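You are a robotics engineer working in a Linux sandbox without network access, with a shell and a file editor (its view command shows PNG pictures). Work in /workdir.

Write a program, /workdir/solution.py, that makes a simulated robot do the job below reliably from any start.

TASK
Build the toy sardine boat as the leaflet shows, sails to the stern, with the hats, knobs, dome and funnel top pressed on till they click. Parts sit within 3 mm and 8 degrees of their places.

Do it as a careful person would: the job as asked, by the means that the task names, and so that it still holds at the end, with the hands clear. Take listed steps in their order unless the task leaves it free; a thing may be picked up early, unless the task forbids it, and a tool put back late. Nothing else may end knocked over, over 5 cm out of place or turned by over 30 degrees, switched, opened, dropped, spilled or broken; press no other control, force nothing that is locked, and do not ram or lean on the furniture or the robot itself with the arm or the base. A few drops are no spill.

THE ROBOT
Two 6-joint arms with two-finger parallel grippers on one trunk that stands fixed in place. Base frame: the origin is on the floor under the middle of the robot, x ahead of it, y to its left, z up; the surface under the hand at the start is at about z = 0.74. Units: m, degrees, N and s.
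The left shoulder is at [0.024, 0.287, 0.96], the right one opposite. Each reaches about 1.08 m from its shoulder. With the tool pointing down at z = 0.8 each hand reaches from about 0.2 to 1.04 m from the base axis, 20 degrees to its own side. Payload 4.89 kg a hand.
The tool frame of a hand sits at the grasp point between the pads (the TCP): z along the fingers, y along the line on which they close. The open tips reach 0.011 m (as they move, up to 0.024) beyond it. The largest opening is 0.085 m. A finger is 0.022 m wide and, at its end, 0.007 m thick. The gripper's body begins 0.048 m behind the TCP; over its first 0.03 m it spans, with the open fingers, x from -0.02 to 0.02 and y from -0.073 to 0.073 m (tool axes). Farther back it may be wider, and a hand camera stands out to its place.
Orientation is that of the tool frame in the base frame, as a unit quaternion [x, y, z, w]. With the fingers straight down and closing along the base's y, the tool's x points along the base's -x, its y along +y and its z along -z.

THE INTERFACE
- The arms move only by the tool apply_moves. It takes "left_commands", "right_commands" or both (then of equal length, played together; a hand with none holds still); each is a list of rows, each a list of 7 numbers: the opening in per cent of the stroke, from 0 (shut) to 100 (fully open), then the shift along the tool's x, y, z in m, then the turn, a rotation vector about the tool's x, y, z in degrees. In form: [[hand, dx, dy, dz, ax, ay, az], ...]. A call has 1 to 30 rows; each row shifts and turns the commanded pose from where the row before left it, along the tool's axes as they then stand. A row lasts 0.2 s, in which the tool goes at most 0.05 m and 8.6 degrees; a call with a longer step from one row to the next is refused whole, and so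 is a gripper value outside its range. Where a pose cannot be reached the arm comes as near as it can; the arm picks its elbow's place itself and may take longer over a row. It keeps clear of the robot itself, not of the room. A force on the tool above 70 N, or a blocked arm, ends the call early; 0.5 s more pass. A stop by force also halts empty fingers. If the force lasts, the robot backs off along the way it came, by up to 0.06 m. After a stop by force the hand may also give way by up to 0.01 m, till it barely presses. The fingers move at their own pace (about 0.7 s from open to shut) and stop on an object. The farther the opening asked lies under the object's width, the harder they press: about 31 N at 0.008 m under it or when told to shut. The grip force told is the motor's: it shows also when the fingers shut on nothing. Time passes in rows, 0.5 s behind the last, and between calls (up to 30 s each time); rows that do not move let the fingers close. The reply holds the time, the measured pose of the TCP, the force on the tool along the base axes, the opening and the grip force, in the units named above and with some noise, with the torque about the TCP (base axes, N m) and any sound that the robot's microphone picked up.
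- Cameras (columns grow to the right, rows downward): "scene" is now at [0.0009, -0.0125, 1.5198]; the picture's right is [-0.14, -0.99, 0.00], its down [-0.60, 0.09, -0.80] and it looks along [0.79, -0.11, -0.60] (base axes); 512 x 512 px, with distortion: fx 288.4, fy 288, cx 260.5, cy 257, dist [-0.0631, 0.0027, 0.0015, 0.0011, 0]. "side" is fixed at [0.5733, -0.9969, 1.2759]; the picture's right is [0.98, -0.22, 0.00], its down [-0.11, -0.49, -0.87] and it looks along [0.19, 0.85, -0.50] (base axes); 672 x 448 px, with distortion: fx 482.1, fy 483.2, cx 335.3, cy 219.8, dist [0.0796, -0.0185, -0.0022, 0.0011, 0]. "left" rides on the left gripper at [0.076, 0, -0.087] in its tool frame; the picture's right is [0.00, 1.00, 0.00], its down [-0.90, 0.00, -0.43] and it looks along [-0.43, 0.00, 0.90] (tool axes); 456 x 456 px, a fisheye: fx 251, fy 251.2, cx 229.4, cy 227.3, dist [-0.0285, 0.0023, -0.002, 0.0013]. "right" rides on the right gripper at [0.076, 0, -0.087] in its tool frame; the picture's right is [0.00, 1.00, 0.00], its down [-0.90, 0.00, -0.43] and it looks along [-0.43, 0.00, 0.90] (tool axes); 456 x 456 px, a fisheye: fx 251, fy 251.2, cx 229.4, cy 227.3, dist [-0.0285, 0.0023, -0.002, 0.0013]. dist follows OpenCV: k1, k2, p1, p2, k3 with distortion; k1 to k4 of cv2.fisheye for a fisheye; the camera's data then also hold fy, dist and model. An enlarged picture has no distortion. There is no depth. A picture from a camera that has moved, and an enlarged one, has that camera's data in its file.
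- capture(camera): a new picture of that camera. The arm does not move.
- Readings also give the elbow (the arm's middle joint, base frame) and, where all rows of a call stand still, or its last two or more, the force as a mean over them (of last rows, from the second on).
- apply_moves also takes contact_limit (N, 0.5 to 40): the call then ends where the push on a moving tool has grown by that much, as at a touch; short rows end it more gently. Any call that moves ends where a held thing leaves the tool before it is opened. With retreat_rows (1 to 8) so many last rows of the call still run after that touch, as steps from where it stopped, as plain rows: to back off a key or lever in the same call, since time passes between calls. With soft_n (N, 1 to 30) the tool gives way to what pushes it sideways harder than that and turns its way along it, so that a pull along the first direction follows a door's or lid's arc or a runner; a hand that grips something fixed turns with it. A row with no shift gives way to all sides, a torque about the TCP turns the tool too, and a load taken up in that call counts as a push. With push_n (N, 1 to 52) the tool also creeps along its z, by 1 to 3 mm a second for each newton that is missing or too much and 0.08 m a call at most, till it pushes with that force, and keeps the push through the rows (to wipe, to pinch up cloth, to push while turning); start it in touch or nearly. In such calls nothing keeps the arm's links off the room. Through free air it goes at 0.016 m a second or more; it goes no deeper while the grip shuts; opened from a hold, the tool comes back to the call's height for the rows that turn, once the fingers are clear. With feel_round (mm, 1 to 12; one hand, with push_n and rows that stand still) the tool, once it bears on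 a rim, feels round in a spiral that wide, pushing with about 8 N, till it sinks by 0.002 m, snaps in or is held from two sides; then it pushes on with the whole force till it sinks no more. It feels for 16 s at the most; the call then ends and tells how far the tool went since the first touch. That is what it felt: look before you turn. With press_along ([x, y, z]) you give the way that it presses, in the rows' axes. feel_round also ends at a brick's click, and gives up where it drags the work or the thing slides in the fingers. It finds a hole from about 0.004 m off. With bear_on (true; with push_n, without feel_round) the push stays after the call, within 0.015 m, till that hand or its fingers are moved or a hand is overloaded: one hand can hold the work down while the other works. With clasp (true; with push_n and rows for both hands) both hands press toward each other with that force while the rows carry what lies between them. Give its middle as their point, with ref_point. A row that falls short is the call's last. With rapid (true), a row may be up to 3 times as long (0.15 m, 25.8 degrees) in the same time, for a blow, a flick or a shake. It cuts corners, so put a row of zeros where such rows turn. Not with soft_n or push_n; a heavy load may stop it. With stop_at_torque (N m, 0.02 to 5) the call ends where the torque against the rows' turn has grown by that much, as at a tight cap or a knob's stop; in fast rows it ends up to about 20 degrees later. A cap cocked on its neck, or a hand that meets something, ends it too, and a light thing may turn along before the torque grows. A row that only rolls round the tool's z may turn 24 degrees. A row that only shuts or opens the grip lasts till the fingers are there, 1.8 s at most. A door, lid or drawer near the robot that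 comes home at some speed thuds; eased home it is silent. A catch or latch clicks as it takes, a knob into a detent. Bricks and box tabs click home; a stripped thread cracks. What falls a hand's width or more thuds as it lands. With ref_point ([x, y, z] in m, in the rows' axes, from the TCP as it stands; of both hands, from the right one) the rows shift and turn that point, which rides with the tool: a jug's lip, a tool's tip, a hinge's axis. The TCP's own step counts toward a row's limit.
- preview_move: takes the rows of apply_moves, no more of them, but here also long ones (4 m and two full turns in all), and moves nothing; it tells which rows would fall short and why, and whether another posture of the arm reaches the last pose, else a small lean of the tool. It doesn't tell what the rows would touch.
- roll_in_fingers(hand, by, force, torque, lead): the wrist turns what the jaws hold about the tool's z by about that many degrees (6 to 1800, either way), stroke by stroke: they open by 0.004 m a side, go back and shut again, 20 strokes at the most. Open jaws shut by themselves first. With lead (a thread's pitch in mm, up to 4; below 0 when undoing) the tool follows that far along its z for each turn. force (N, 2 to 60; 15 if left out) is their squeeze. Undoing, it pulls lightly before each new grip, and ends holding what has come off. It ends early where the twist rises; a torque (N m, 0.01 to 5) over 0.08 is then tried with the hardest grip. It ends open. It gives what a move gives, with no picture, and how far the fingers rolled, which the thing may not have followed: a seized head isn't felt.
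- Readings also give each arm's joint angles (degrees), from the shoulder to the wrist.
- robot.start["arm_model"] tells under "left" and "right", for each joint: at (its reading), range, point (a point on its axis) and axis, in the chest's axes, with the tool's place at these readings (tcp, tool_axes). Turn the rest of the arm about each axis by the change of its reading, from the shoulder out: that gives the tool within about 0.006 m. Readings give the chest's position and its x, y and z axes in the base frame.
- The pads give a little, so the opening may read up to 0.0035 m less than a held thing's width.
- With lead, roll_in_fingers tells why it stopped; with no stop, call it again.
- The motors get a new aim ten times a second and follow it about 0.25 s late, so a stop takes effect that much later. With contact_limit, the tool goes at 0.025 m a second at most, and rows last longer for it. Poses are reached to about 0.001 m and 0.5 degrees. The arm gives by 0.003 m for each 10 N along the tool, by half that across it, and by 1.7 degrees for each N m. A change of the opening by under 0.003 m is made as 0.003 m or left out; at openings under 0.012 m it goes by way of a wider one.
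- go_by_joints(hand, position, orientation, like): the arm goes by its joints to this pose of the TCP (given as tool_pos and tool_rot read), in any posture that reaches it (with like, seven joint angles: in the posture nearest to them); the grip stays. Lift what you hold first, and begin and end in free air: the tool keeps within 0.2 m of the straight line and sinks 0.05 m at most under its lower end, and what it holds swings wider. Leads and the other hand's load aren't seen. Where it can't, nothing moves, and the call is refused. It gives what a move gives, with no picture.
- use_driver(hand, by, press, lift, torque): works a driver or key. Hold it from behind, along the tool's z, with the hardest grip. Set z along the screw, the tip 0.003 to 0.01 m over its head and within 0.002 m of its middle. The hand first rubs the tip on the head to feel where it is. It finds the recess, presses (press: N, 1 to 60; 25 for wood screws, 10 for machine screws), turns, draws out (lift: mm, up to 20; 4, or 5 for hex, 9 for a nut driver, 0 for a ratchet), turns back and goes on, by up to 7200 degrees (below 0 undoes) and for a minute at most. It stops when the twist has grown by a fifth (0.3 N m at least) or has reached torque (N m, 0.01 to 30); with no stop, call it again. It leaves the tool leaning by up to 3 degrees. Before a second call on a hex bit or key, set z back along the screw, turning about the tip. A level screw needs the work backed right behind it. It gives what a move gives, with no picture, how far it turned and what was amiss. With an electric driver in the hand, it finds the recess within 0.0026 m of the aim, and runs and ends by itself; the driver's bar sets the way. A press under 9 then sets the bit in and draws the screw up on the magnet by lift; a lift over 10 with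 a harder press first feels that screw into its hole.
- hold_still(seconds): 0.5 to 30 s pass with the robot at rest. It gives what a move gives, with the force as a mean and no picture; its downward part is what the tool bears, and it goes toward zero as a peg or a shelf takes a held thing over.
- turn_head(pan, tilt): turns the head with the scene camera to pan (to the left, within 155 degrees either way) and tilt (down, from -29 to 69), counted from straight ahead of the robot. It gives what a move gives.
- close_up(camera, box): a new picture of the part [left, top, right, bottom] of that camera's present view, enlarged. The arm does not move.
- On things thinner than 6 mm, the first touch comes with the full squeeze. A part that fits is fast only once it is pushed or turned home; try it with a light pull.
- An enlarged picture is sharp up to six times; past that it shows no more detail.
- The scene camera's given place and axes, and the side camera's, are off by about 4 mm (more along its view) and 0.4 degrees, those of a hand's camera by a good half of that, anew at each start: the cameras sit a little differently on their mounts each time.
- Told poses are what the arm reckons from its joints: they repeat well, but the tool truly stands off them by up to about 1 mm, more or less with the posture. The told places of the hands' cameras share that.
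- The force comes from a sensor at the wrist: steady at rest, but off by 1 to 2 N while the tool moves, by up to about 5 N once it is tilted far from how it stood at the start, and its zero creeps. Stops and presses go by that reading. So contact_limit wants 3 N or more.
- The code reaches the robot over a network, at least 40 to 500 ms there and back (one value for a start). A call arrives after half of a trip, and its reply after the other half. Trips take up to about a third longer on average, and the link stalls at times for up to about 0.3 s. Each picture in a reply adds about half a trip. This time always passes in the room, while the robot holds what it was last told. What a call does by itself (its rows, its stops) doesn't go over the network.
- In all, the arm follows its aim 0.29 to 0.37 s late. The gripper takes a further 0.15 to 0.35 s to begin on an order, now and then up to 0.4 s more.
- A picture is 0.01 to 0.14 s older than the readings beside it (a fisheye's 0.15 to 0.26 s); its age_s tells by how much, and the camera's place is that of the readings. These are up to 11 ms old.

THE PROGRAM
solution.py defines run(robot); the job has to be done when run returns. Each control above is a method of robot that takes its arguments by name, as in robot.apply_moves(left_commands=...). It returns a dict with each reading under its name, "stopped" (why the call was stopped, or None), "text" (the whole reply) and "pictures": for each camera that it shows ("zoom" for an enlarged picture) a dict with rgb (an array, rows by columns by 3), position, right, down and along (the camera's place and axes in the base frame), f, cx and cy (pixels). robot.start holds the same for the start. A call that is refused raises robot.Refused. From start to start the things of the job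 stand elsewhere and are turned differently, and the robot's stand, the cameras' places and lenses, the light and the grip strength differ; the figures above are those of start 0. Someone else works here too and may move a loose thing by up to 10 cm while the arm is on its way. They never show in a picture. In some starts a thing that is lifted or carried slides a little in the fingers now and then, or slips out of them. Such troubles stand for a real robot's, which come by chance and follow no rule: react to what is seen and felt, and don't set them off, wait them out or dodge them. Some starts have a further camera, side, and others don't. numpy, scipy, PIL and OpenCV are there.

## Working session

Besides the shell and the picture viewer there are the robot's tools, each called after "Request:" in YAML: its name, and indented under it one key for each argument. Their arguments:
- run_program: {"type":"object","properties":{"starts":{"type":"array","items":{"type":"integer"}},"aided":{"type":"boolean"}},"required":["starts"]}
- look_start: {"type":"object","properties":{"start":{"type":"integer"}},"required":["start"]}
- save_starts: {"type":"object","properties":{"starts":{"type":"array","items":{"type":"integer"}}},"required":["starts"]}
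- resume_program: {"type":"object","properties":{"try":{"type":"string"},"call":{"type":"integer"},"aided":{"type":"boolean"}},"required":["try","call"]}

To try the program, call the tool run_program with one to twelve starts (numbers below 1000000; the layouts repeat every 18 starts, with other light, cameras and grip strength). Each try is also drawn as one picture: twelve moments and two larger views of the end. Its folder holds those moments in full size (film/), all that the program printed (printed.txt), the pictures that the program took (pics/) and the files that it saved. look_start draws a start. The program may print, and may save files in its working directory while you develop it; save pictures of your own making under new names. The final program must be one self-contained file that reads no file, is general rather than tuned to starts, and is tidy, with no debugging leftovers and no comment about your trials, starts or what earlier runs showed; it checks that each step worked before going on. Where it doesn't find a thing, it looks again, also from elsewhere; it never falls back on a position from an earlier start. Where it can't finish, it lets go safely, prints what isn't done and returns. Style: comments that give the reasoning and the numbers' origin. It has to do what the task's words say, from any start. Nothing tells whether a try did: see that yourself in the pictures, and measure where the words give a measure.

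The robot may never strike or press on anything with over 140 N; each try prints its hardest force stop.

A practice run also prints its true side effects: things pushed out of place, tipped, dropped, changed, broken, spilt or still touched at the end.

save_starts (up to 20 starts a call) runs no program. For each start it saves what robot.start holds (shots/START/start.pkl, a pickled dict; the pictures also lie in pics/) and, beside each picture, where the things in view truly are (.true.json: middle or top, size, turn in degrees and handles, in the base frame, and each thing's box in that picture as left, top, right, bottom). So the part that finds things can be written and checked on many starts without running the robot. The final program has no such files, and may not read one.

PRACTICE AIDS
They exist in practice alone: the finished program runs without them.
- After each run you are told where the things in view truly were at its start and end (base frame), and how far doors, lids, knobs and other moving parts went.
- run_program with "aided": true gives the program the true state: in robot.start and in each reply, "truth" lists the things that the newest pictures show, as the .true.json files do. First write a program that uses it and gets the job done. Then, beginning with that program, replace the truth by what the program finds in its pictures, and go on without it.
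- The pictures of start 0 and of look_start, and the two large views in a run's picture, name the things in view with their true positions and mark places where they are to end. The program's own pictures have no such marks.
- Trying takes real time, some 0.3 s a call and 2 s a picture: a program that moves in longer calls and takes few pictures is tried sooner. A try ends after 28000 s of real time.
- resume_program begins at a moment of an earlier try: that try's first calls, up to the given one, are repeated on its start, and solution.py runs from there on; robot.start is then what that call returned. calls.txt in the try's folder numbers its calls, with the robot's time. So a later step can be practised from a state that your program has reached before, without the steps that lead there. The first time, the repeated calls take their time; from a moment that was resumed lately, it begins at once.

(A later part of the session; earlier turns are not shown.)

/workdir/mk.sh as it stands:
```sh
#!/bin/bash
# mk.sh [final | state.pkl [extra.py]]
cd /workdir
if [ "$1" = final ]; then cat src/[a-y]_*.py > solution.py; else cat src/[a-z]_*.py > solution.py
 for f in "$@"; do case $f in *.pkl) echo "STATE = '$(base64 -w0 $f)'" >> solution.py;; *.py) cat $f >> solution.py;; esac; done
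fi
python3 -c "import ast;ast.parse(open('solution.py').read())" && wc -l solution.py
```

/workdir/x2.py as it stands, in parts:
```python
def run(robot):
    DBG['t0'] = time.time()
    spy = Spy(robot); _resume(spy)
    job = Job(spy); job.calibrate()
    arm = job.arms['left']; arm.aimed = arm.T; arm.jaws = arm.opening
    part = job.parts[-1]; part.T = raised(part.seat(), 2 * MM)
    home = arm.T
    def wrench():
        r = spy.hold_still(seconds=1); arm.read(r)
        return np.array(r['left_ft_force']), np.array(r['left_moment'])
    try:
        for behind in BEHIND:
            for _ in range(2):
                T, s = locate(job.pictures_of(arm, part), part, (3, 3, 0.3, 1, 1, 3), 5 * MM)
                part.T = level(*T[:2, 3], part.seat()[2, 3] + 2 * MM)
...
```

```bash
cd /workdir; cut -c1-170 runs/021_start205/log.txt
```

```text
   locate gold knob s=0.44 d= [ 4.2 -5.2  0.1  0.1 -0.4  0.1] f001
   locate gold knob s=0.98 d= [-0.7 -1.6 -0.1  0.4 -0.6 -0.2] f002
SETBACK the right arm did not get through (None) call 6
Traceback (most recent call last):
  File "solution.py", line 2177, in run
    job.travel(arm, raised(tool, 0.015)); arm.settle(raised(tool, 9 * MM))
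    ~~~~~~~~~~^^^^^^^^^^^^^^^^^^^^^^^^^^
  File "solution.py", line 1358, in travel
    self.park(*(other for other in self.arms.values() if other is not arm))
    ~~~~~~~~~^^^^^^^^^^^^^^^^^^^^^^^^^^^^^^^^^^^^^^^^^^^^^^^^^^^^^^^^^^^^^^
  File "solution.py", line 1368, in park
    self.travel(arm, PARKED[arm.side])
    ~~~~~~~~~~~^^^^^^^^^^^^^^^^^^^^^^^
  File "solution.py", line 1363, in travel
    arm.travel(way)
    ~~~~~~~~~~^^^^^
  File "solution.py", line 1245, in travel
    self.go(path[1:-1] or path)
    ~~~~~~~^^^^^^^^^^^^^^^^^^^^
  File "solution.py", line 1227, in go
    raise Setback(f'the {self.side} arm did not get through ({stopped})')
<run_path>.Setback: the right arm did not get through (None)
```

```bash
cd /workdir; sed -i "s/    home = arm.T/    job.arms['right'].aimed = job.arms['right'].T/" x2.py; ./mk.sh runs/020_start205/state94.pkl x2.py
```

```text
2195 solution.py
```

Request:
resume_program:
  try: "020_start205"
  call: 552

```text
start 205: the program ran to its end; ended at 1389 s after 55 calls; force stops 0; side effects: none; picture: runs/022_start205/film.png
truly, at the start (base frame, m): boat hull middle [0.947, 0.143, 0.805], turned 93.0 degrees; boat cabin middle [0.746, 0.524, 0.752], turned 15.0 degrees; boat wheelhouse middle [0.719, 0.385, 0.751], turned 159.0 degrees; wheelhouse roof middle [0.858, 0.529, 0.744], turned -153.0 degrees; boat funnel middle [0.794, 0.038, 0.753], turned -8.0 degrees; red boat lamp middle [0.802, 0.213, 0.749], turned -21.0 degrees; green boat lamp middle [0.716, 0.237, 0.749], turned 41.0 degrees; boat lifebuoy middle [0.717, 0.142, 0.744], turned -93.0 degrees; sardine block middle [0.84, -0.131, 0.749], turned 39.0 degrees; sardine block middle [0.905, -0.335, 0.749], turned -27.0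 degrees; toy skipper middle [0.778, -0.406, 0.764], turned -157.0 degrees; toy deckhand middle [0.84, 0.121, 0.764], turned 35.0 degrees; main sail middle [1.012, -0.182, 0.844], turned 145.0 degrees; mizzen sail middle [0.878, 0.403, 0.82], turned 168.0 degrees; funnel top middle [0.747, 0.62, 0.746], turned -88.0 degrees; radar dome middle [0.705, 0.307, 0.751], turned 86.0 degrees
truly, at the end (base frame, m): boat hull middle [0.945, 0.143, 0.805], turned 91.0 degrees; boat cabin middle [0.946, 0.084, 0.794], turned 91.0 degrees; boat wheelhouse middle [0.945, 0.084, 0.817], turned 91.0 degrees; wheelhouse roof middle [0.945, 0.084, 0.832], turned -89.0 degrees; boat funnel middle [0.946, 0.065, 0.849], turned -28.0 degrees; red boat lamp middle [0.905, 0.239, 0.791], turned -18.0 degrees; green boat lamp middle [0.98, 0.24, 0.791], turned 30.0 degrees; boat lifebuoy middle [0.941, 0.293, 0.786], turned -122.0 degrees; sardine block middle [0.944, 0.192, 0.791], turned -89.0 degrees; sardine block middle [0.944, 0.154, 0.791], turned -89.0 degrees; toy skipper middle [0.98, 0.01, 0.806], turned -109.0 degrees; toy deckhand middle [0.915, 0.008, 0.806], turned 48.0 degrees; main sail middle [0.946, 0.193, 0.874], turned 91.0 degrees; mizzen sail middle [0.947, -0.06, 0.85], turned 91.0 degrees; funnel top middle [0.946, 0.064, 0.868], turned -156.0 degrees; radar dome middle [0.945, 0.102, 0.847], turned 32.0 degrees
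```

```bash
cd /workdir; cut -c1-170 runs/022_start205/log.txt
```

```text
   locate gold knob s=0.42 d= [ 4.3 -5.2  0.1 -0.  -0.4 -0.1] f001
   locate gold knob s=0.97 d= [-0.8 -1.5 -0.1  0.3 -0.7 -1. ] f002
     l n=9 [4]  z=1001.8 short [-0.  -0.1  0.8] F [0.1 0.1 2.1] open 0.0
     l n=2   z=1001.7 short [0.4 0.1 2.3] F [0.  0.  5.2] open 0.0
behind 5 F [0.3 0.2 5.4] contact in tool [17.2 -7.7 21.1] off axis along -11.0 across -7.4 z 1001.7 
behind 5 F [-0.2  0.   8.8] contact in tool [ 7.4  0.9 23.5] off axis along -0.4 across 1.4 z 1001.4 
behind 5 F [ 0.1  0.4 13.6] contact in tool [ 8.6 -3.7 22.3] off axis along -1.2 across -2.9 z 1000.6 
behind 5 F [ 0.   0.3 19.2] contact in tool [ 9.3 -1.3 22. ] off axis along -1.5 across -0.1 z 1000.5 
behind 5 F [ 0.2  0.  26.6] contact in tool [ 9.7  1.3 21.9] off axis along -1.8 across 2.0 z 1000.5 
   locate gold knob s=0.95 d= [ 0.4 -0.2 -0.  -0.2 -0.4 -0.5] f003
   locate gold knob s=0.93 d= [-0.   0.  -0.  -0.1 -0.4 -0.8] f004
     l n=9 [4]  z=1002.4 short [-0.1  0.3  1.4] F [ 0.2 -0.3  2.2] open 0.0
     l n=2   z=1001.9 short [0.4 0.4 2.6] F [ 0.1 -0.1  5. ] open 0.0
behind 3 F [ 0.2 -0.1  4.9] contact in tool [17.2 -2.5 21.3] off axis along -9.1 across -1.8 z 1001.9 
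behind 3 F [0.2 0.1 9.8] contact in tool [11.7 -1.7 22.5] off axis along -2.9 across -0.8 z 1001.6 
behind 3 F [ 0.3 -0.2 13.6] contact in tool [14.3  3.4 20.6] off axis along -6.0 across 4.1 z 1000.5 
behind 3 F [ 0.1  0.4 20.9] contact in tool [10.1 -1.1 21.9] off axis along -1.0 across -0.9 z 1000.6 
behind 3 F [ 0.   0.7 25.2] contact in tool [ 8.8 -3.1 21.9] off axis along 1.2 across -2.5 z 1000.3 
   locate gold knob s=0.98 d= [ 1.4  0.2 -0.   0.1 -0.4 -1.2] f005
   locate gold knob s=1.00 d= [ 0.  -0.  -0.   0.1 -0.4 -0.8] f006
     l n=9 [4]  z=1002.5 short [0.2 0.1 1.5] F [ 0.2 -0.2  3.3] open 0.0
     l n=2   z=1002.3 short [0.6 0.2 2.4] F [0.1 0.  5.2] open 0.0
behind 1.5 F [-0.1  0.1  5.1] contact in tool [ 4.6 -6.  25.2] off axis along 5.8 across -5.5 z 1002.3 
behind 1.5 F [0.  0.3 9.3] contact in tool [ 9.7 -5.1 23.5] off axis along 0.4 across -4.7 z 1002.1 
behind 1.5 F [-0.1  0.4 13.8] contact in tool [ 7.2 -3.3 24. ] off axis along 3.9 across -2.6 z 1001.9 
     ! ['heard=snap']
behind 1.5 F [-0.1  0.5 18.4] contact in tool [ 8.1 -1.8 22.4] off axis along 2.8 across -1.0 z 1000.6 SNAP
```

```bash
cd /workdir; ls; cat mk.sh; wc -l src/*.py
```

```text
ba.py
dev.py
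dims.py
e1.py
e2.py
e3.py
e4.py
feas.py
feas2.py
fitdev.py
gba.py
hb.py
hb2.py
hfit.py
hullG.json
hullfit.py
hullviews.pkl
kin0.py
lib0.py
lib1.py
lib2.py
mk.sh
mont.py
o1.txt
o2.txt
ov.py
padfit.py
pics
prof.py
prof_load.py
rect.py
runs
shots
solution.py
src
src_old17
src_old19
start0
stats1.py
stats2.py
stats3.py
stats4.py
summ.py
summ.txt
survey_lib.py
t1.py
t2.py
t3.py
t4.py
t5.py
t6.py
t7.py
t8.py
v
x1.py
x2.py
#!/bin/bash
# mk.sh [final | state.pkl [extra.py]]
cd /workdir
if [ "$1" = final ]; then cat src/[a-y]_*.py > solution.py; else cat src/[a-z]_*.py > solution.py
 for f in "$@"; do case $f in *.pkl) echo "STATE = '$(base64 -w0 $f)'" >> solution.py;; *.py) cat $f >> solution.py;; esac; done
fi
python3 -c "import ast;ast.parse(open('solution.py').read())" && wc -l solution.py
   282 src/a_geom.py
   179 src/b_kit.py
   159 src/c_reach.py
   143 src/d_fit.py
   152 src/e_find.py
   235 src/f_plan.py
   153 src/g_arm.py
   227 src/h_bench.py
   307 src/i_hands.py
   171 src/j_job.py
   148 src/z_debug.py
  2156 total
```

```bash
cd /workdir; cat src/a_geom.py src/b_kit.py src/c_reach.py
```

```text
import collections
import copy
import functools
import heapq
import itertools

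import cv2
import numpy as np
from scipy import linalg, ndimage
from scipy.spatial import ConvexHull
from scipy.spatial.transform import Rotation

MM = 0.001
UP = np.array([0.0, 0.0, 1.0])


# ---------------------------------------------------------------------------
# Poses (4 x 4 matrices) and cameras
# ---------------------------------------------------------------------------

def pose(p=(0, 0, 0), R=None):
    T = np.eye(4)
    T[:3, 3] = p
    if R is not None:
        T[:3, :3] = R
    return T


def turn(axis, degrees):
    return Rotation.from_euler(axis, degrees, degrees=True).as_matrix()


def level(x, y, z, yaw=0.0):
    return pose((x, y, z), turn('z', yaw))


def inverse(T):
    return pose(-T[:3, :3].T @ T[:3, 3], T[:3, :3].T)


def apply(T, P):
    return np.asarray(P) @ T[:3, :3].T + T[:3, 3]


def shifted(T, d):
    return pose(T[:3, 3] + d, T[:3, :3])


def raised(T, height):
    return shifted(T, height * UP)


def nudged(T, d, about=None):
    """T shifted by d[:3] and turned by the rotation vector d[3:] (outer axes, about its origin or `about`)."""
    R = cv2.Rodrigues(np.array(d[3:], float))[0]
    about = T[:3, 3] if about is None else about
    return pose(about + R @ (T[:3, 3] - about) + d[:3], R @ T[:3, :3])


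def gap(A, B):
    """The nudge that takes A to B."""
    return np.r_[B[:3, 3] - A[:3, 3], Rotation.from_matrix(B[:3, :3] @ A[:3, :3].T).as_rotvec()]


def straight(A, B, step, degrees=7.0):
    """The poses on the straight way from A to B, at most `step` and `degrees` apart."""
    d = gap(A, B)
    n = int(max(norm(d[:3]) / step, np.degrees(norm(d[3:])) / degrees)) + 1
    return [nudged(A, d * (i + 1) / n) for i in range(n)]


def norm(v):
    return np.linalg.norm(v, axis=-1)


def unit(v):
    return v / (norm(v)[..., None] + 1e-12)


def yaw_of(T):
    return np.degrees(np.arctan2(T[1, 0], T[0, 0]))


def tilt_of(T):
    return np.degrees(np.arccos(np.clip(T[2, 2], -1, 1)))


def upright(T):
    return level(*T[:3, 3], yaw_of(T))


def middle_of(P):
    return (P.min(axis=0) + P.max(axis=0)) / 2


def footing(P):
    """The point under the middle of a set of points, level with the lowest of them."""
    return np.r_[middle_of(P)[:2], P[:, 2].min()]


class Picture:
    """A picture with its lens and the pose T of its camera (x right, y down, z along the view)."""

    def __init__(self, data, correction=None):
        self.rgb = data['rgb']
        self.size = np.array(self.rgb.shape[1::-1])
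        self.f = np.array([data['f'], data.get('fy', data['f'])])
        self.centre = np.array([data['cx'], data['cy']])
        self.lens, self.k = data.get('model'), data.get('dist')
        axes = np.column_stack([data['right'], data['down'], data['along']])
        self.told = pose(data['position'], Rotation.from_matrix(axes).as_matrix())
        self.T = self.told if correction is None else self.told @ correction
        self.screens = []  # (thing, pose) of whatever may stand in the way
        self.lab, self.directions = None, {}

    def bend(self, angle):
        k, a2 = self.k, angle * angle
        return 1 + a2 * (k[0] + a2 * (k[1] + a2 * (k[2] + a2 * k[3])))

    def distort(self, q):
        k, u, v = self.k, q[..., 0], q[..., 1]
        r2 = u * u + v * v
        g = 1 + r2 * (k[0] + r2 * (k[1] + r2 * k[4]))
        return np.stack([u * g + 2 * k[2] * u * v + k[3] * (r2 + 2 * u * u),
                         v * g + k[2] * (r2 + 2 * v * v) + 2 * k[3] * u * v], -1)

    def pixels(self, C):
        """Pixels of points given in the camera's frame."""
        if self.lens == 'fisheye':
            r = norm(C[..., :2]) + 1e-12
            angle = np.arctan2(r, C[..., 2])
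            q = C[..., :2] * (angle * self.bend(angle) / r)[..., None]
        else:
            q = C[..., :2] / np.maximum(C[..., 2:], 1e-4)
            if self.lens == 'radial':
                q = self.distort(np.clip(q, -1.6, 1.6))
        return self.centre + self.f * q

    def project(self, P):
        return self.pixels(apply(inverse(self.T), P))

    def inside(self, uv, margin=0):
        return np.all((uv >= margin) & (uv <= self.size - 1 - margin), axis=-1)

    def scale(self, P):
        """Pixels per metre at the point P."""
        return self.f[0] / norm(P - self.T[:3, 3])

    def box(self, uv, half):
        """A square of pixels round uv, moved inside the picture."""
        middle = np.clip(uv, half, self.size - half)
        return np.round(np.r_[middle - half, middle + half]).astype(int).tolist()


def sample(image, uv):
    """Bilinear samples of an image at an (n, m, 2) array of pixels."""
    return cv2.remap(image, uv.astype(np.float32), None, cv2.INTER_LINEAR, borderMode=cv2.BORDER_REPLICATE)


# ---------------------------------------------------------------------------
# Shapes: convex solids with the edges that show in a picture
# ---------------------------------------------------------------------------

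class Shape:
    """A thing's shape, built from measures in mm and kept in m.

    An edge sample is a point, its tangent, the normals of the two faces that
    meet there, whether they meet in a visible crease, and its paint.
    """

    def __init__(self, spacing=1.0):
        self.spacing = spacing
        self.edges = np.zeros((0, 14))
        self.solids = []

    def add(self, P, tangent, n1, n2, crease, painted):
        columns = [np.broadcast_to(v, P.shape) for v in (P * MM, tangent, n1, n2)]
        flags = np.broadcast_to([crease, painted], (len(P), 2))
        self.edges = np.vstack([self.edges, np.hstack(columns + [flags])])

    def line(self, a, b, n1=UP, n2=UP, crease=True, painted=True):
        a, b = np.array(a, float), np.array(b, float)
        n = max(1, round(norm(b - a) / self.spacing + 0.13))
        self.add(a + np.outer((np.arange(n) + 0.5) / n, b - a), unit(b - a), n1, n2, crease, painted)
        return self

    def solid(self, corners, painted=True):
        hull = ConvexHull(np.array(corners, float) * MM)
        planes = np.unique(np.round(hull.equations, 6), axis=0)
        self.solids.append((hull.points[hull.vertices], planes, painted))
        return hull

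    def convex(self, corners, painted=True, creases=True):
        hull = self.solid(corners, painted)
        normals, ridges = hull.equations[:, :3], {}
        for i, around in enumerate(hull.neighbors):
            for j in around[around > i]:
                if normals[i] @ normals[j] < 0.9999:
                    ridges[tuple(np.intersect1d(hull.simplices[i], hull.simplices[j]))] = i, j
        for (a, b), (i, j) in sorted(ridges.items()):
            self.line(hull.points[a] / MM, hull.points[b] / MM, normals[i], normals[j],
                      creases and normals[i] @ normals[j] < 0.8, painted)
        return self

    def box(self, length, width, bottom, top, at=(0, 0), painted=True):
        return self.convex([(at[0] + i * length / 2, at[1] + j * width / 2, z)
                            for i in (-1, 1) for j in (-1, 1) for z in (bottom, top)], painted)

    def circle(self, radius, z, at=(0, 0), n1=(0, 1), n2=(0, 1), crease=True, painted=True):
        """A level circle; the normals of its faces are given as (outward, upward)."""
        n = max(16, 4 * round(1.6 * radius / self.spacing + 0.13))
        a = np.arange(n) * 2 * np.pi / n
        out = np.column_stack([np.cos(a), np.sin(a), 0 * a])
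        self.add(radius * out + (at[0], at[1], z), np.cross(UP, out),
                 n1[0] * out + n1[1] * UP, n2[0] * out + n2[1] * UP, crease, painted)
        return self

    def rectangle(self, length, width, z, at=(0, 0)):
        ring = [(at[0] + i * length / 2, at[1] + j * width / 2, z) for i, j in ((-1, -1), (1, -1), (1, 1), (-1, 1))]
        for a, b in zip(ring, ring[1:] + ring[:1]):
            self.line(a, b)
        return self

    def lathe(self, profile, at=(0, 0), painted=True):
        """A convex turned piece from its (radius, height) profile, bottom to top."""
        profile = np.array(profile, float)
        steps = np.diff(profile, axis=0)
        faces = [np.array([0, -1.0]), *unit(steps[:, ::-1] * (1, -1)), np.array([0, 1.0])]
        for (r, z), n1, n2 in zip(profile, faces, faces[1:]):
            self.circle(r, z, at, n1, n2, n1 @ n2 < 0.6, painted)

        def around(count, phase=0.0):
            a = (np.arange(count) + phase) * 2 * np.pi / count
            return np.column_stack([np.cos(a), np.sin(a), 0 * a])

        out, before, after = around(32), around(32, -0.5), around(32, 0.5)
        for start, step, face in zip(profile, steps, faces[1:]):
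            n = max(1, round(norm(step) / self.spacing + 0.13))
            for r, z in start + np.outer((np.arange(n) + 0.5) / n, step):
                self.add(r * out + (at[0], at[1], z), unit(step[0] * out + step[1] * UP),
                         face[0] * before + face[1] * UP, face[0] * after + face[1] * UP, False, painted)
        self.solid(np.vstack([r * around(16) + (at[0], at[1], z) for r, z in profile]), painted)
        return self

    def carrying(self, riders):
        """This shape with others on it; riders are (shape, pose in this frame, whether its edges can be trusted)."""
        whole = copy.copy(self)
        for shape, T, trusted in riders:
            whole.solids = whole.solids + [(apply(T, P), planes @ inverse(T), False) for P, planes, _ in shape.solids]
            if trusted:
                E = shape.edges[::2]
                turned = (E[:, 3:12].reshape(-1, 3) @ T[:3, :3].T).reshape(-1, 9)
                whole.edges = np.vstack([whole.edges, np.hstack([apply(T, E[:, :3]), turned, E[:, 12:]])])
        return whole

    def corners(self):
        return np.vstack([corners for corners, _, _ in self.solids])

    def hides(self, P, eye, grown):
        """Which of the points this shape, grown by that much, hides from the eye (all in its own frame)."""
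        hidden = np.zeros(len(P), bool)
        sight = unit(P - eye)
        for corners, planes, _ in self.solids:
            middle = corners.mean(axis=0)
            if norm(np.cross(sight, middle - eye)).min(initial=1) > norm(corners - middle).max() + 2 * abs(grown):
                continue
            height = P @ planes[:, :3].T + planes[:, 3] - grown
            rise = (eye - P) @ planes[:, :3].T
            t = -height / np.where(np.abs(rise) < 1e-12, 1e-12, rise)
            enter = np.where(rise < 0, t, 0).max(axis=1)
            leave = np.where(rise >= 0, t, 1).min(axis=1)
            hidden |= np.maximum(enter, 0) < np.minimum(leave, 1)
        return hidden

    def shown(self, eye):
        """The indices of the edge samples seen from the eye, and which of them lie on an outline."""
        E = self.edges
        view = eye - E[:, :3]
        front1, front2 = np.sum(E[:, 6:9] * view, 1) > 0, np.sum(E[:, 9:12] * view, 1) > 0
        index = np.flatnonzero((front1 != front2) | (front1 & front2 & (E[:, 12] > 0)))
        index = index[~self.hides(E[index, :3], eye, -0.15 * MM)]
        return index, (front1 != front2)[index]


# ---------------------------------------------------------------------------
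# The kit. Measures are in mm, taken from close-ups of the parts. A part's
# frame lies in the middle of its underside; the hull's lies on the deck, with
# x to the bow and y to port.
# ---------------------------------------------------------------------------

TABLE = 0.74
DECK = TABLE + 42 * MM
PLATE = 12 * MM  # thickness of the holders in which the sails stand


def hull_shape():
    shape = Shape(2.0)
    port = [(-200, 46), (-185, 56), (-140, 62), (50, 62), (100, 56), (140, 43), (175, 23), (200, 3)]
    outline = np.array([(x, -y, 0) for x, y in port] + [(x, y, 0) for x, y in port[::-1]], float)
    # The deck's near edge is wood on wood beside painted stripes, so it counts only as an outline.
    for a, b in zip(outline, np.roll(outline, -1, axis=0)):
        shape.line(a, b, UP, unit(np.cross(unit(b - a), UP) - 0.3 * UP), crease=False)
    shape.solid(np.vstack([outline, outline * (0.9, 0.75, 1) - 42 * UP]))
    for x in (-178, 100):
        shape.box(24.4, 14.4, 0, 20, (x, 0))
    for side in (-1, 1):
        shape.lathe([(14.7, 0), (14.7, 7.5)], (-134, 33 * side))
        shape.lathe([(2.85, 0), (2.85, 11), (2.2, 12)], (96, 38 * side))
    for x, top in ((-79, 88), (-41, 65)):
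        shape.lathe([(3.9, 0), (3.9, top - 1.2), (3, top)], (x, 0))
    for x in (11.5, 48.5):
        shape.rectangle(34.2, 54.2, 7, (x, 0))  # where the tray's walls begin to slope into a cell
    return shape.box(74.2, 57.2, 0, 7, (30, 0)).lathe([(5.85, 0), (5.85, 12.8), (4.9, 14)], (150, 0))


def block_shape():
    # Its edges are rounded: they show only as outlines, like those of a 0.8 mm bevel.
    corners = [signs * (np.array([15, 25, 9.55]) - 0.8 * (1 - face)) + 9.55 * UP
               for face in np.eye(3) for signs in itertools.product((-1, 1), repeat=3)]
    return Shape(1.5).convex(corners, creases=False).rectangle(25, 45, 19.2)


def slab_shape(length, width, height):
    shape = Shape(1.5).box(length, width, 0, height)
    return shape.circle(4.35, height, (-19, 0)).circle(4.35, height, (19, 0))


def figure_shape():
    shape = Shape().lathe([(11, 0), (11, 21.7), (6, 29)])
    shape.lathe([(6, 29), (8.8, 33), (9.2, 38), (8, 42)], painted=False)
    return shape.lathe([(3, 42), (3, 48), (2.3, 49)], painted=False)


def sail_shape(mast, boom, peak):
    shape = Shape(2.0).box(16, 6, 0, 24, painted=False).lathe([(6, 24), (5, mast)])
    shape.lathe([(3, mast), (3, mast + 6), (2.2, mast + 7)], painted=False)
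    shape.box(boom - 5, 3, 47, 52, (-(boom + 5) / 2, 0), painted=False)
    cloth = ((-4.5, 52), (-boom, 52), (-peak, mast - 25), (-4.5, mast - 8))
    return shape.convex([(x, y, z) for x, z in cloth for y in (-1, 1)], painted=False)


def leaflet_shape():
    # An A3 board that leans back by 30 degrees; cut into strips, so that its height is known along the slope.
    shape, slope = Shape(6.0), np.array([0.5, 0, 0.866])
    ring = [(0, y, 0) + s * slope for y, s in ((-210, 0), (210, 0), (210, 300), (-210, 300))]
    for a, b in zip(ring, ring[1:] + ring[:1]):
        shape.line(a, b)
    for low in range(0, 300, 30):
        shape.solid([(x, y, 0) + s * slope for x in (0, 8) for y in (-210, 210) for s in (low, low + 30)])
    return shape


HULL, LEAFLET = hull_shape(), leaflet_shape()
HOLDER = Shape(2.0).box(80, 60, 0, 12).box(24.4, 14.4, 12, 32)
CABIN, WHEELHOUSE, ROOF = slab_shape(72, 54, 24), slab_shape(64, 48, 22), slab_shape(76, 56, 8)
FUNNEL = Shape().lathe([(11.2, 0), (11.95, 0.75), (11.95, 25.45), (11.2, 26.2)]).circle(5.35, 26.2).circle(5.35, 0)
FUNNEL_TOP = Shape().lathe([(12.5, 0), (12.5, 10.2), (7, 11.3)])
DOME = Shape().lathe([(10, 0), (10, 11), (9.5, 15), (7.1, 19), (0.8, 22)])
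BLOCK = block_shape()
BUOY = Shape().lathe([(17, 0), (17, 8)]).circle(8.1, 8).circle(8.1, 0)
LAMP = Shape().lathe([(8, 0), (8, 14.7), (4, 18.8)])
FIGURE = figure_shape()
HAT = Shape().lathe([(12.6, 0), (13, 0.4), (13, 0.9), (12.6, 1.3)]).lathe([(8.8, 1.3), (8.8, 9), (6, 11.1)])
KNOB = Shape().lathe([(7.5, 0), (7.5, 7.7), (7.1, 9.9), (3.4, 13.8)])
MIZZEN, MAIN = sail_shape(130, 55, 33), sail_shape(180, 105, 63)


class Thing:
    """A thing on the table, with its pose T once it has been found."""

    def __init__(self, name, shape, paint, period=0):
        self.name, self.shape, self.paint = name, shape, paint
        self.period = period  # the turn after which it looks the same; 0 if it is round
        self.T = None
        self.astray = False  # after a setback it may lie anywhere, any way up

    def corners(self):
        return apply(self.T, self.shape.corners())


BARE_TABLE = Thing('table', Shape(), None)
BARE_TABLE.T = np.eye(4)

# A way to hold a part: the tool's heading in the part's frame, the width between the pads, the height
# of their lowest corner, their offset along the heading, and by how much the part is tilted when let go.
Grip = collections.namedtuple('Grip', 'cost heading width low offset tilt', defaults=(0, 0))
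# Where a part can go: at `seat` in the frame of its host, sliding down by `depth` to get there.
Place = collections.namedtuple('Place', 'host seat depth')


class Part(Thing):
    def __init__(self, name, shape, paint, host, seat, depth, grips, period=0, clicks=False):
        super().__init__(name, shape, paint, period)
        self.place = Place(host, pose(np.array(seat) * MM), depth * MM)
        self.grips, self.clicks = grips, clicks
        self.holder = Thing(name + "'s holder", HOLDER, 'wood', 180) if shape in (MIZZEN, MAIN) else None
        self.placed = False
        self.misses = []  # where a close look did not find it

    def seat(self):
        return self.place.host.T @ self.place.seat

    def ways_up(self):
        """The tilts at which it may come to rest. Those that look the same upside down are taken to be so."""
        if self.holder:
            return [turn('x', 90), turn('x', -90)]
        if self.period:
            return [np.eye(3), turn('x', 90), turn('y', 90)] + [turn('x', 180)] * (self.shape is BLOCK)
        return [turn('y', tilt) for tilt in ((0, 90) if self.shape in (FUNNEL, BUOY) else (0, 90, 120, 150, 180))]

    def trust(self, score, T):
        return score * 0.6 ** sum(norm(T[:3, 3] - miss) < 0.025 for miss in self.misses)


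def kit(hull):
    """The parts in the order of the leaflet's steps 2 to 12."""
    def across(length, width, *heights):
        return [Grip(k + abs(offset) / 10, heading, span, z, offset) for k, z in enumerate(heights)
                for heading, span, other in ((0, width, length), (90, length, width))
                for offset in (0, 11 - other / 2)]

    def around(width, *heights):
        return [Grip(k, 0, width, z) for k, z in enumerate(heights)]

    def by_masthead(mast):
        # The cloth starts 8 mm under the masthead; the pads can go lower only if they lie along it.
        return [Grip(0, 180, 10, mast - 25)] + [Grip(1, h, 10, mast - 6.5) for h in range(0, 360, 15)]

    def block(name, x):
        # The fingers have room only at a block's ends, so the hand can hardly lean to reach farther.
        # But a block still fits its shallow cell when tilted by 11 degrees, which gains 45 mm of reach.
        tilted = [Grip(abs(tilt) / 3, 0, 50, 10, 0, tilt) for tilt in (-11, -6, 6, 11)]
        return Part(name, BLOCK, 'teal', hull, (x, 0, 0), 7, across(30, 50, 9.5) + tilted, 180)

    def figure(name, paint, y):
        return Part(name, FIGURE, paint, hull, (-134, y, 0), 7, around(22, 10, 14))

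    skipper, deckhand = figure('skipper', 'blue', -33), figure('deckhand', 'yellow', 33)
    mizzen = Part('mizzen sail', MIZZEN, 'wood', hull, (-178, 0, 0), 20, by_masthead(130), 360)
    main = Part('main sail', MAIN, 'wood', hull, (100, 0, 0), 20, by_masthead(180), 360)
    return [
        Part('cabin', CABIN, 'white', hull, (-60, 0, 0), 88, across(72, 54, 8), 180),
        Part('wheelhouse', WHEELHOUSE, 'sky', hull, (-60, 0, 24), 64, across(64, 48, 6), 180),
        Part('roof', ROOF, 'red', hull, (-60, 0, 46), 42, across(76, 56, 1.5), 180),
        Part('funnel', FUNNEL, 'yellow', hull, (-79, 0, 54), 34, around(24, 10, 17)),
        Part('radar dome', DOME, 'white', hull, (-41, 0, 54), 11, around(20, 3, 6), clicks=True),
        Part('funnel top', FUNNEL_TOP, 'black', hull, (-79, 0, 80), 8, around(25, 2), clicks=True),
        block('aft sardine block', 11.5),
        block('fore sardine block', 48.5),
        Part('lifebuoy', BUOY, 'orange', hull, (150, 0, 0), 14, around(34, 1.5)),
        Part('green lamp', LAMP, 'green', hull, (96, -38, 0), 12, around(16, 4, 8)),
        Part('red lamp', LAMP, 'red', hull, (96, 38, 0), 12, around(16, 4, 8)),
        skipper,
        deckhand,
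        Part('white hat', HAT, 'white', skipper, (0, 0, 42), 7, around(17.6, 2.5), clicks=True),
        Part('red hat', HAT, 'red', deckhand, (0, 0, 42), 7, around(17.6, 2.5), clicks=True),
        mizzen,
        main,
        Part('blue knob', KNOB, 'blue', mizzen, (0, 0, 130), 7, around(15, 1.5), clicks=True),
        Part('gold knob', KNOB, 'gold', main, (0, 0, 180), 7, around(15, 1.5), clicks=True),
    ]


# ---------------------------------------------------------------------------
# Reach and room
# ---------------------------------------------------------------------------

# Link lengths and the left arm's base, from robot.start["arm_model"]; the right arm is its mirror image.
UPPER_ARM, FOREARM, SIDE_STEP, WRIST, HAND = 0.425, 0.392, 0.134, 0.100, 0.242
ARM_BASE = np.array([0.06, 0.42, 0.96])
MIRROR = {'left': np.array([1.0, 1.0, 1.0]), 'right': np.array([1.0, -1.0, 1.0])}
# The joints' ranges, narrowed: a stretched elbow or a flat wrist is singular, and the arm stalls there.
JOINT_LOW, JOINT_HIGH = np.array([-120, -60, 18, -55, 20, -168]), np.array([120, 100, 155, 260, 160, 168])
STROKE = 85.0  # mm
MOUNT = pose((0.0758, 0, -0.0869), turn('y', -25.48) @ turn('z', 90))  # the hand camera's told place on the tool
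# The lower half of a ball with the links' radius of 40 mm, as points about 15 mm apart.
BOWL = 40 * MM * np.array([turn('z', 360 * k / count) @ turn('y', dip) @ (1, 0, 0)
                           for dip, count in ((0, 16), (25, 14), (48, 11), (70, 6), (90, 1)) for k in range(count)])


def aim(p, heading, pitch=0.0):
    """The tool at p, leaning by `pitch` from straight down toward `heading`, its jaws closing level."""
    return pose(p, turn('z', heading) @ turn('y', -pitch) @ np.diag([-1.0, 1.0, -1.0]))


def joints(side, T, leeway=0):
    """The six joint angles for a tool pose (elbow up, wrist down), or None if it is out of reach."""
    x, z = T[:3, 0] * MIRROR[side], T[:3, 2] * MIRROR[side]
    wrist = T[:3, 3] * MIRROR[side] - HAND * z - ARM_BASE
    swing = np.arctan2(wrist[1], wrist[0]) + np.arcsin(SIDE_STEP / max(np.hypot(*wrist[:2]), SIDE_STEP))
    out, across = np.array([np.cos(swing), np.sin(swing), 0]), np.array([-np.sin(swing), np.cos(swing), 0])
    link = unit(np.cross(z, across))
    far, high = (wrist - WRIST * link) @ out, wrist[2] - WRIST * link[2]
    cosine = (far ** 2 + high ** 2 - UPPER_ARM ** 2 - FOREARM ** 2) / (2 * UPPER_ARM * FOREARM)
    elbow = np.arccos(np.clip(cosine, -1, 1))
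    shoulder = np.arctan2(far, high) - np.arctan2(FOREARM * np.sin(elbow), UPPER_ARM + FOREARM * np.cos(elbow))
    q = np.degrees([-swing, shoulder, elbow, shoulder + elbow + np.arctan2(link[2], link @ out),
                    np.pi / 2 + np.arcsin(z @ across), np.arctan2(np.cross(link, x) @ z, -link @ x)])
    return q if np.all((q > JOINT_LOW - leeway) & (q < JOINT_HIGH + leeway)) else None


def posture(side, q):
    """The tool pose for these joint angles, and points on the underside of the forearm and the wrist."""
    swing, shoulder, elbow, tip, lean, roll = np.radians(q) * (-1, 1, 1, 1, 1, 1)
    out, across = np.array([np.cos(swing), np.sin(swing), 0]), np.array([-np.sin(swing), np.cos(swing), 0])
    joint = ARM_BASE + UPPER_ARM * (np.sin(shoulder) * out + np.cos(shoulder) * UP)
    end = joint + FOREARM * (np.sin(shoulder + elbow) * out + np.cos(shoulder + elbow) * UP)
    link = np.cos(tip - shoulder - elbow) * out + np.sin(tip - shoulder - elbow) * UP
    inner = end - SIDE_STEP * across
    wrist = inner + WRIST * link
    z = np.sin(lean) * np.cross(across, link) - np.cos(lean) * across
    x = np.sin(roll) * np.cross(z, link) - np.cos(roll) * link
    x, z = x * MIRROR[side], z * MIRROR[side]
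    # The housings stand out past the joints by up to 20 mm more than the links' radius.
    axis = np.vstack([np.linspace(joint, end, 20)[5:], np.linspace(end + 0.02 * across, inner, 9),
                      np.linspace(inner - 0.015 * link, wrist + 0.01 * link, 8)])
    T = pose(wrist * MIRROR[side] + HAND * z, np.column_stack([x, np.cross(z, x), z]))
    return T, (axis[:, None] * MIRROR[side] + BOWL).reshape(-1, 3)


def tip_reach(opening):
    """How far the fingertips reach beyond the TCP (mm): they swing on 57.5 mm links, and reach 11 mm when open."""
    return np.sqrt(57.5 ** 2 - (opening / 2 - 5.6) ** 2) - 33


def skin(corners, spacing):
    """Points over the faces of a six-sided solid, given its corners as a 2 x 2 x 2 array in mm."""
    P = np.array(corners, float).reshape(2, 2, 2, 3)
    for axis in range(3):
        a, b = np.take(P, 0, axis), np.take(P, 1, axis)
        P = np.linspace(a, b, int(norm(b - a).max() / spacing) + 2, axis=axis)
    inner = np.zeros(P.shape[:3], bool)
    inner[1:-1, 1:-1, 1:-1] = True
    return P[~inner] * MM


def finger_solids(opening):
    """The corners of the pads, their backs and the links of both fingers (mm, tool frame)."""
    tip, y = tip_reach(opening), opening / 2
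    # Each: half its width along x, and its (y, z) outline, as the other hand's camera shows them.
    pieces = [(11, [(y, tip), (y + 6.6, tip), (y, tip - 37.5), (y + 6.6, tip - 37.5)]),
              (8, [(y + 6.6, tip - 5.5), (y + 13.5, tip - 5.5), (y + 6.6, tip - 42), (y + 13.5, tip - 42)]),
              (14, [(y + 1, tip - 38), (y + 17, tip - 38), (y + 1, tip - 50), (y + 32, tip - 44)]),
              (19.5, [(y + 1, tip - 50), (y + 14, tip - 44), (6, -84), (20, -84)]),
              (14, [(y + 18, tip - 50), (y + 33, tip - 44), (40, -96), (68, -68 - 0.27 * opening)])]
    return [[(i * half, side * y, z) for i in (-1, 1) for y, z in outline]
            for half, outline in pieces for side in (-1, 1)]


PALM = [(x, y * (1 if z > -60 else 2), z) for x in (-15, 15) for y in (-22, 22) for z in (-48, -82)]


@functools.cache
def hand_points(opening):
    """The hand's surface as two point sets: the fingertips and the rest."""
    solids = finger_solids(opening)
    blocks = [((-19, 19), (-44, 44), (-100, -82)), ((-54, -30), (-16, 16), (-120, -82)),
              ((66, 100), (-14, 14), (-115, -82)), ((38, 66), (-6, 6), (-125, -103))]
    angle = np.linspace(0, 2 * np.pi, 36, endpoint=False)
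    barrel = [(39 * np.cos(a), 39 * np.sin(a), z) for a in angle for z in range(-100, -300, -7)]
    rest = [skin(corners, 6) for corners in solids[4:] + [PALM] + [list(itertools.product(*b)) for b in blocks]]
    return np.vstack([skin(corners, 3) for corners in solids[:4]]), np.vstack(rest + [np.array(barrel) * MM])


class Relief:
    """The height of everything on the table over a 1 mm grid, widened by several margins.

    What clears it at one pose also clears it all the way straight up from there.
    """

    CORNER, CELLS = np.array([0.3, -1.0]), (1100, 2000)
    MARGINS = (1, 2, 4, 8, 16)  # mm

    def __init__(self, things):
        solids = [apply(thing.T, corners) for thing in things for corners, _, _ in thing.shape.solids]
        self.outlines = [(cv2.convexHull(np.round((P[:, 1::-1] - self.CORNER[::-1]) / MM * 16).astype(np.int32)),
                          P[:, 2].max()) for P in sorted(solids, key=lambda P: P[:, 2].max())]
        self.maps = {}

    def heights(self, P, margin=1):
        if margin not in self.maps:
            self.maps[margin] = heights = np.full(self.CELLS, TABLE, np.float32)
            for outline, top in self.outlines:
                cv2.fillConvexPoly(heights, outline, top, shift=4)
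                cv2.polylines(heights, [outline], True, top, 2 * margin - 1, shift=4)
        cell = np.clip(np.round((P[..., :2] - self.CORNER) / MM).astype(int), 0, np.array(self.CELLS) - 1)
        return self.maps[margin][cell[..., 0], cell[..., 1]]

    def clears(self, P, margin, headroom=None):
        return bool(np.all(P[..., 2] >= self.heights(P, margin) + (margin if headroom is None else headroom) * MM))

    def room(self, side, T, opening, leeway=0):
        """The widest margin (mm) that the arm keeps at this pose; 0 if it touches or cannot reach.

        The fingertips, whose place is known best, need half of it sideways and 1 mm below.
        """
        q = joints(side, T, leeway)
        if q is None:
            return 0
        arm, (tips, rest) = posture(side, q)[1], (apply(T, P) for P in hand_points(round(opening)))
        kept = 0
        for narrow, margin in zip(self.MARGINS, self.MARGINS[1:]):
            if not (self.clears(arm, max(margin, 8)) and self.clears(tips, narrow, 1) and self.clears(rest, margin)):
                break
            kept = margin
        return kept


def grip_pose(heading, pitch, width, low, offset=0.0, touch=False):
    """The tool's pose in a part's frame, with the pads' lowest corner `low` mm above the part's underside.

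    The more the tool leans, the nearer the part's axis passes to that corner, so that it enters the
    pads within about 2 mm above it. `offset` moves the pads along the heading. With `touch`, the
    axis passes through the lowest point of the pads, whose corners are rounded by 5 mm.
    """
    side = 1 if pitch >= 0 else -1
    T = aim((0, 0, 0), heading, pitch)
    behind = 11 * (1 - abs(pitch) / 45) if not touch or not pitch else 3
    corner = turn('z', heading) @ (offset - side * behind, 0, low)
    return shifted(T, (corner - T[:3, :3] @ (side * 11, 0, tip_reach(width))) * MM)
```

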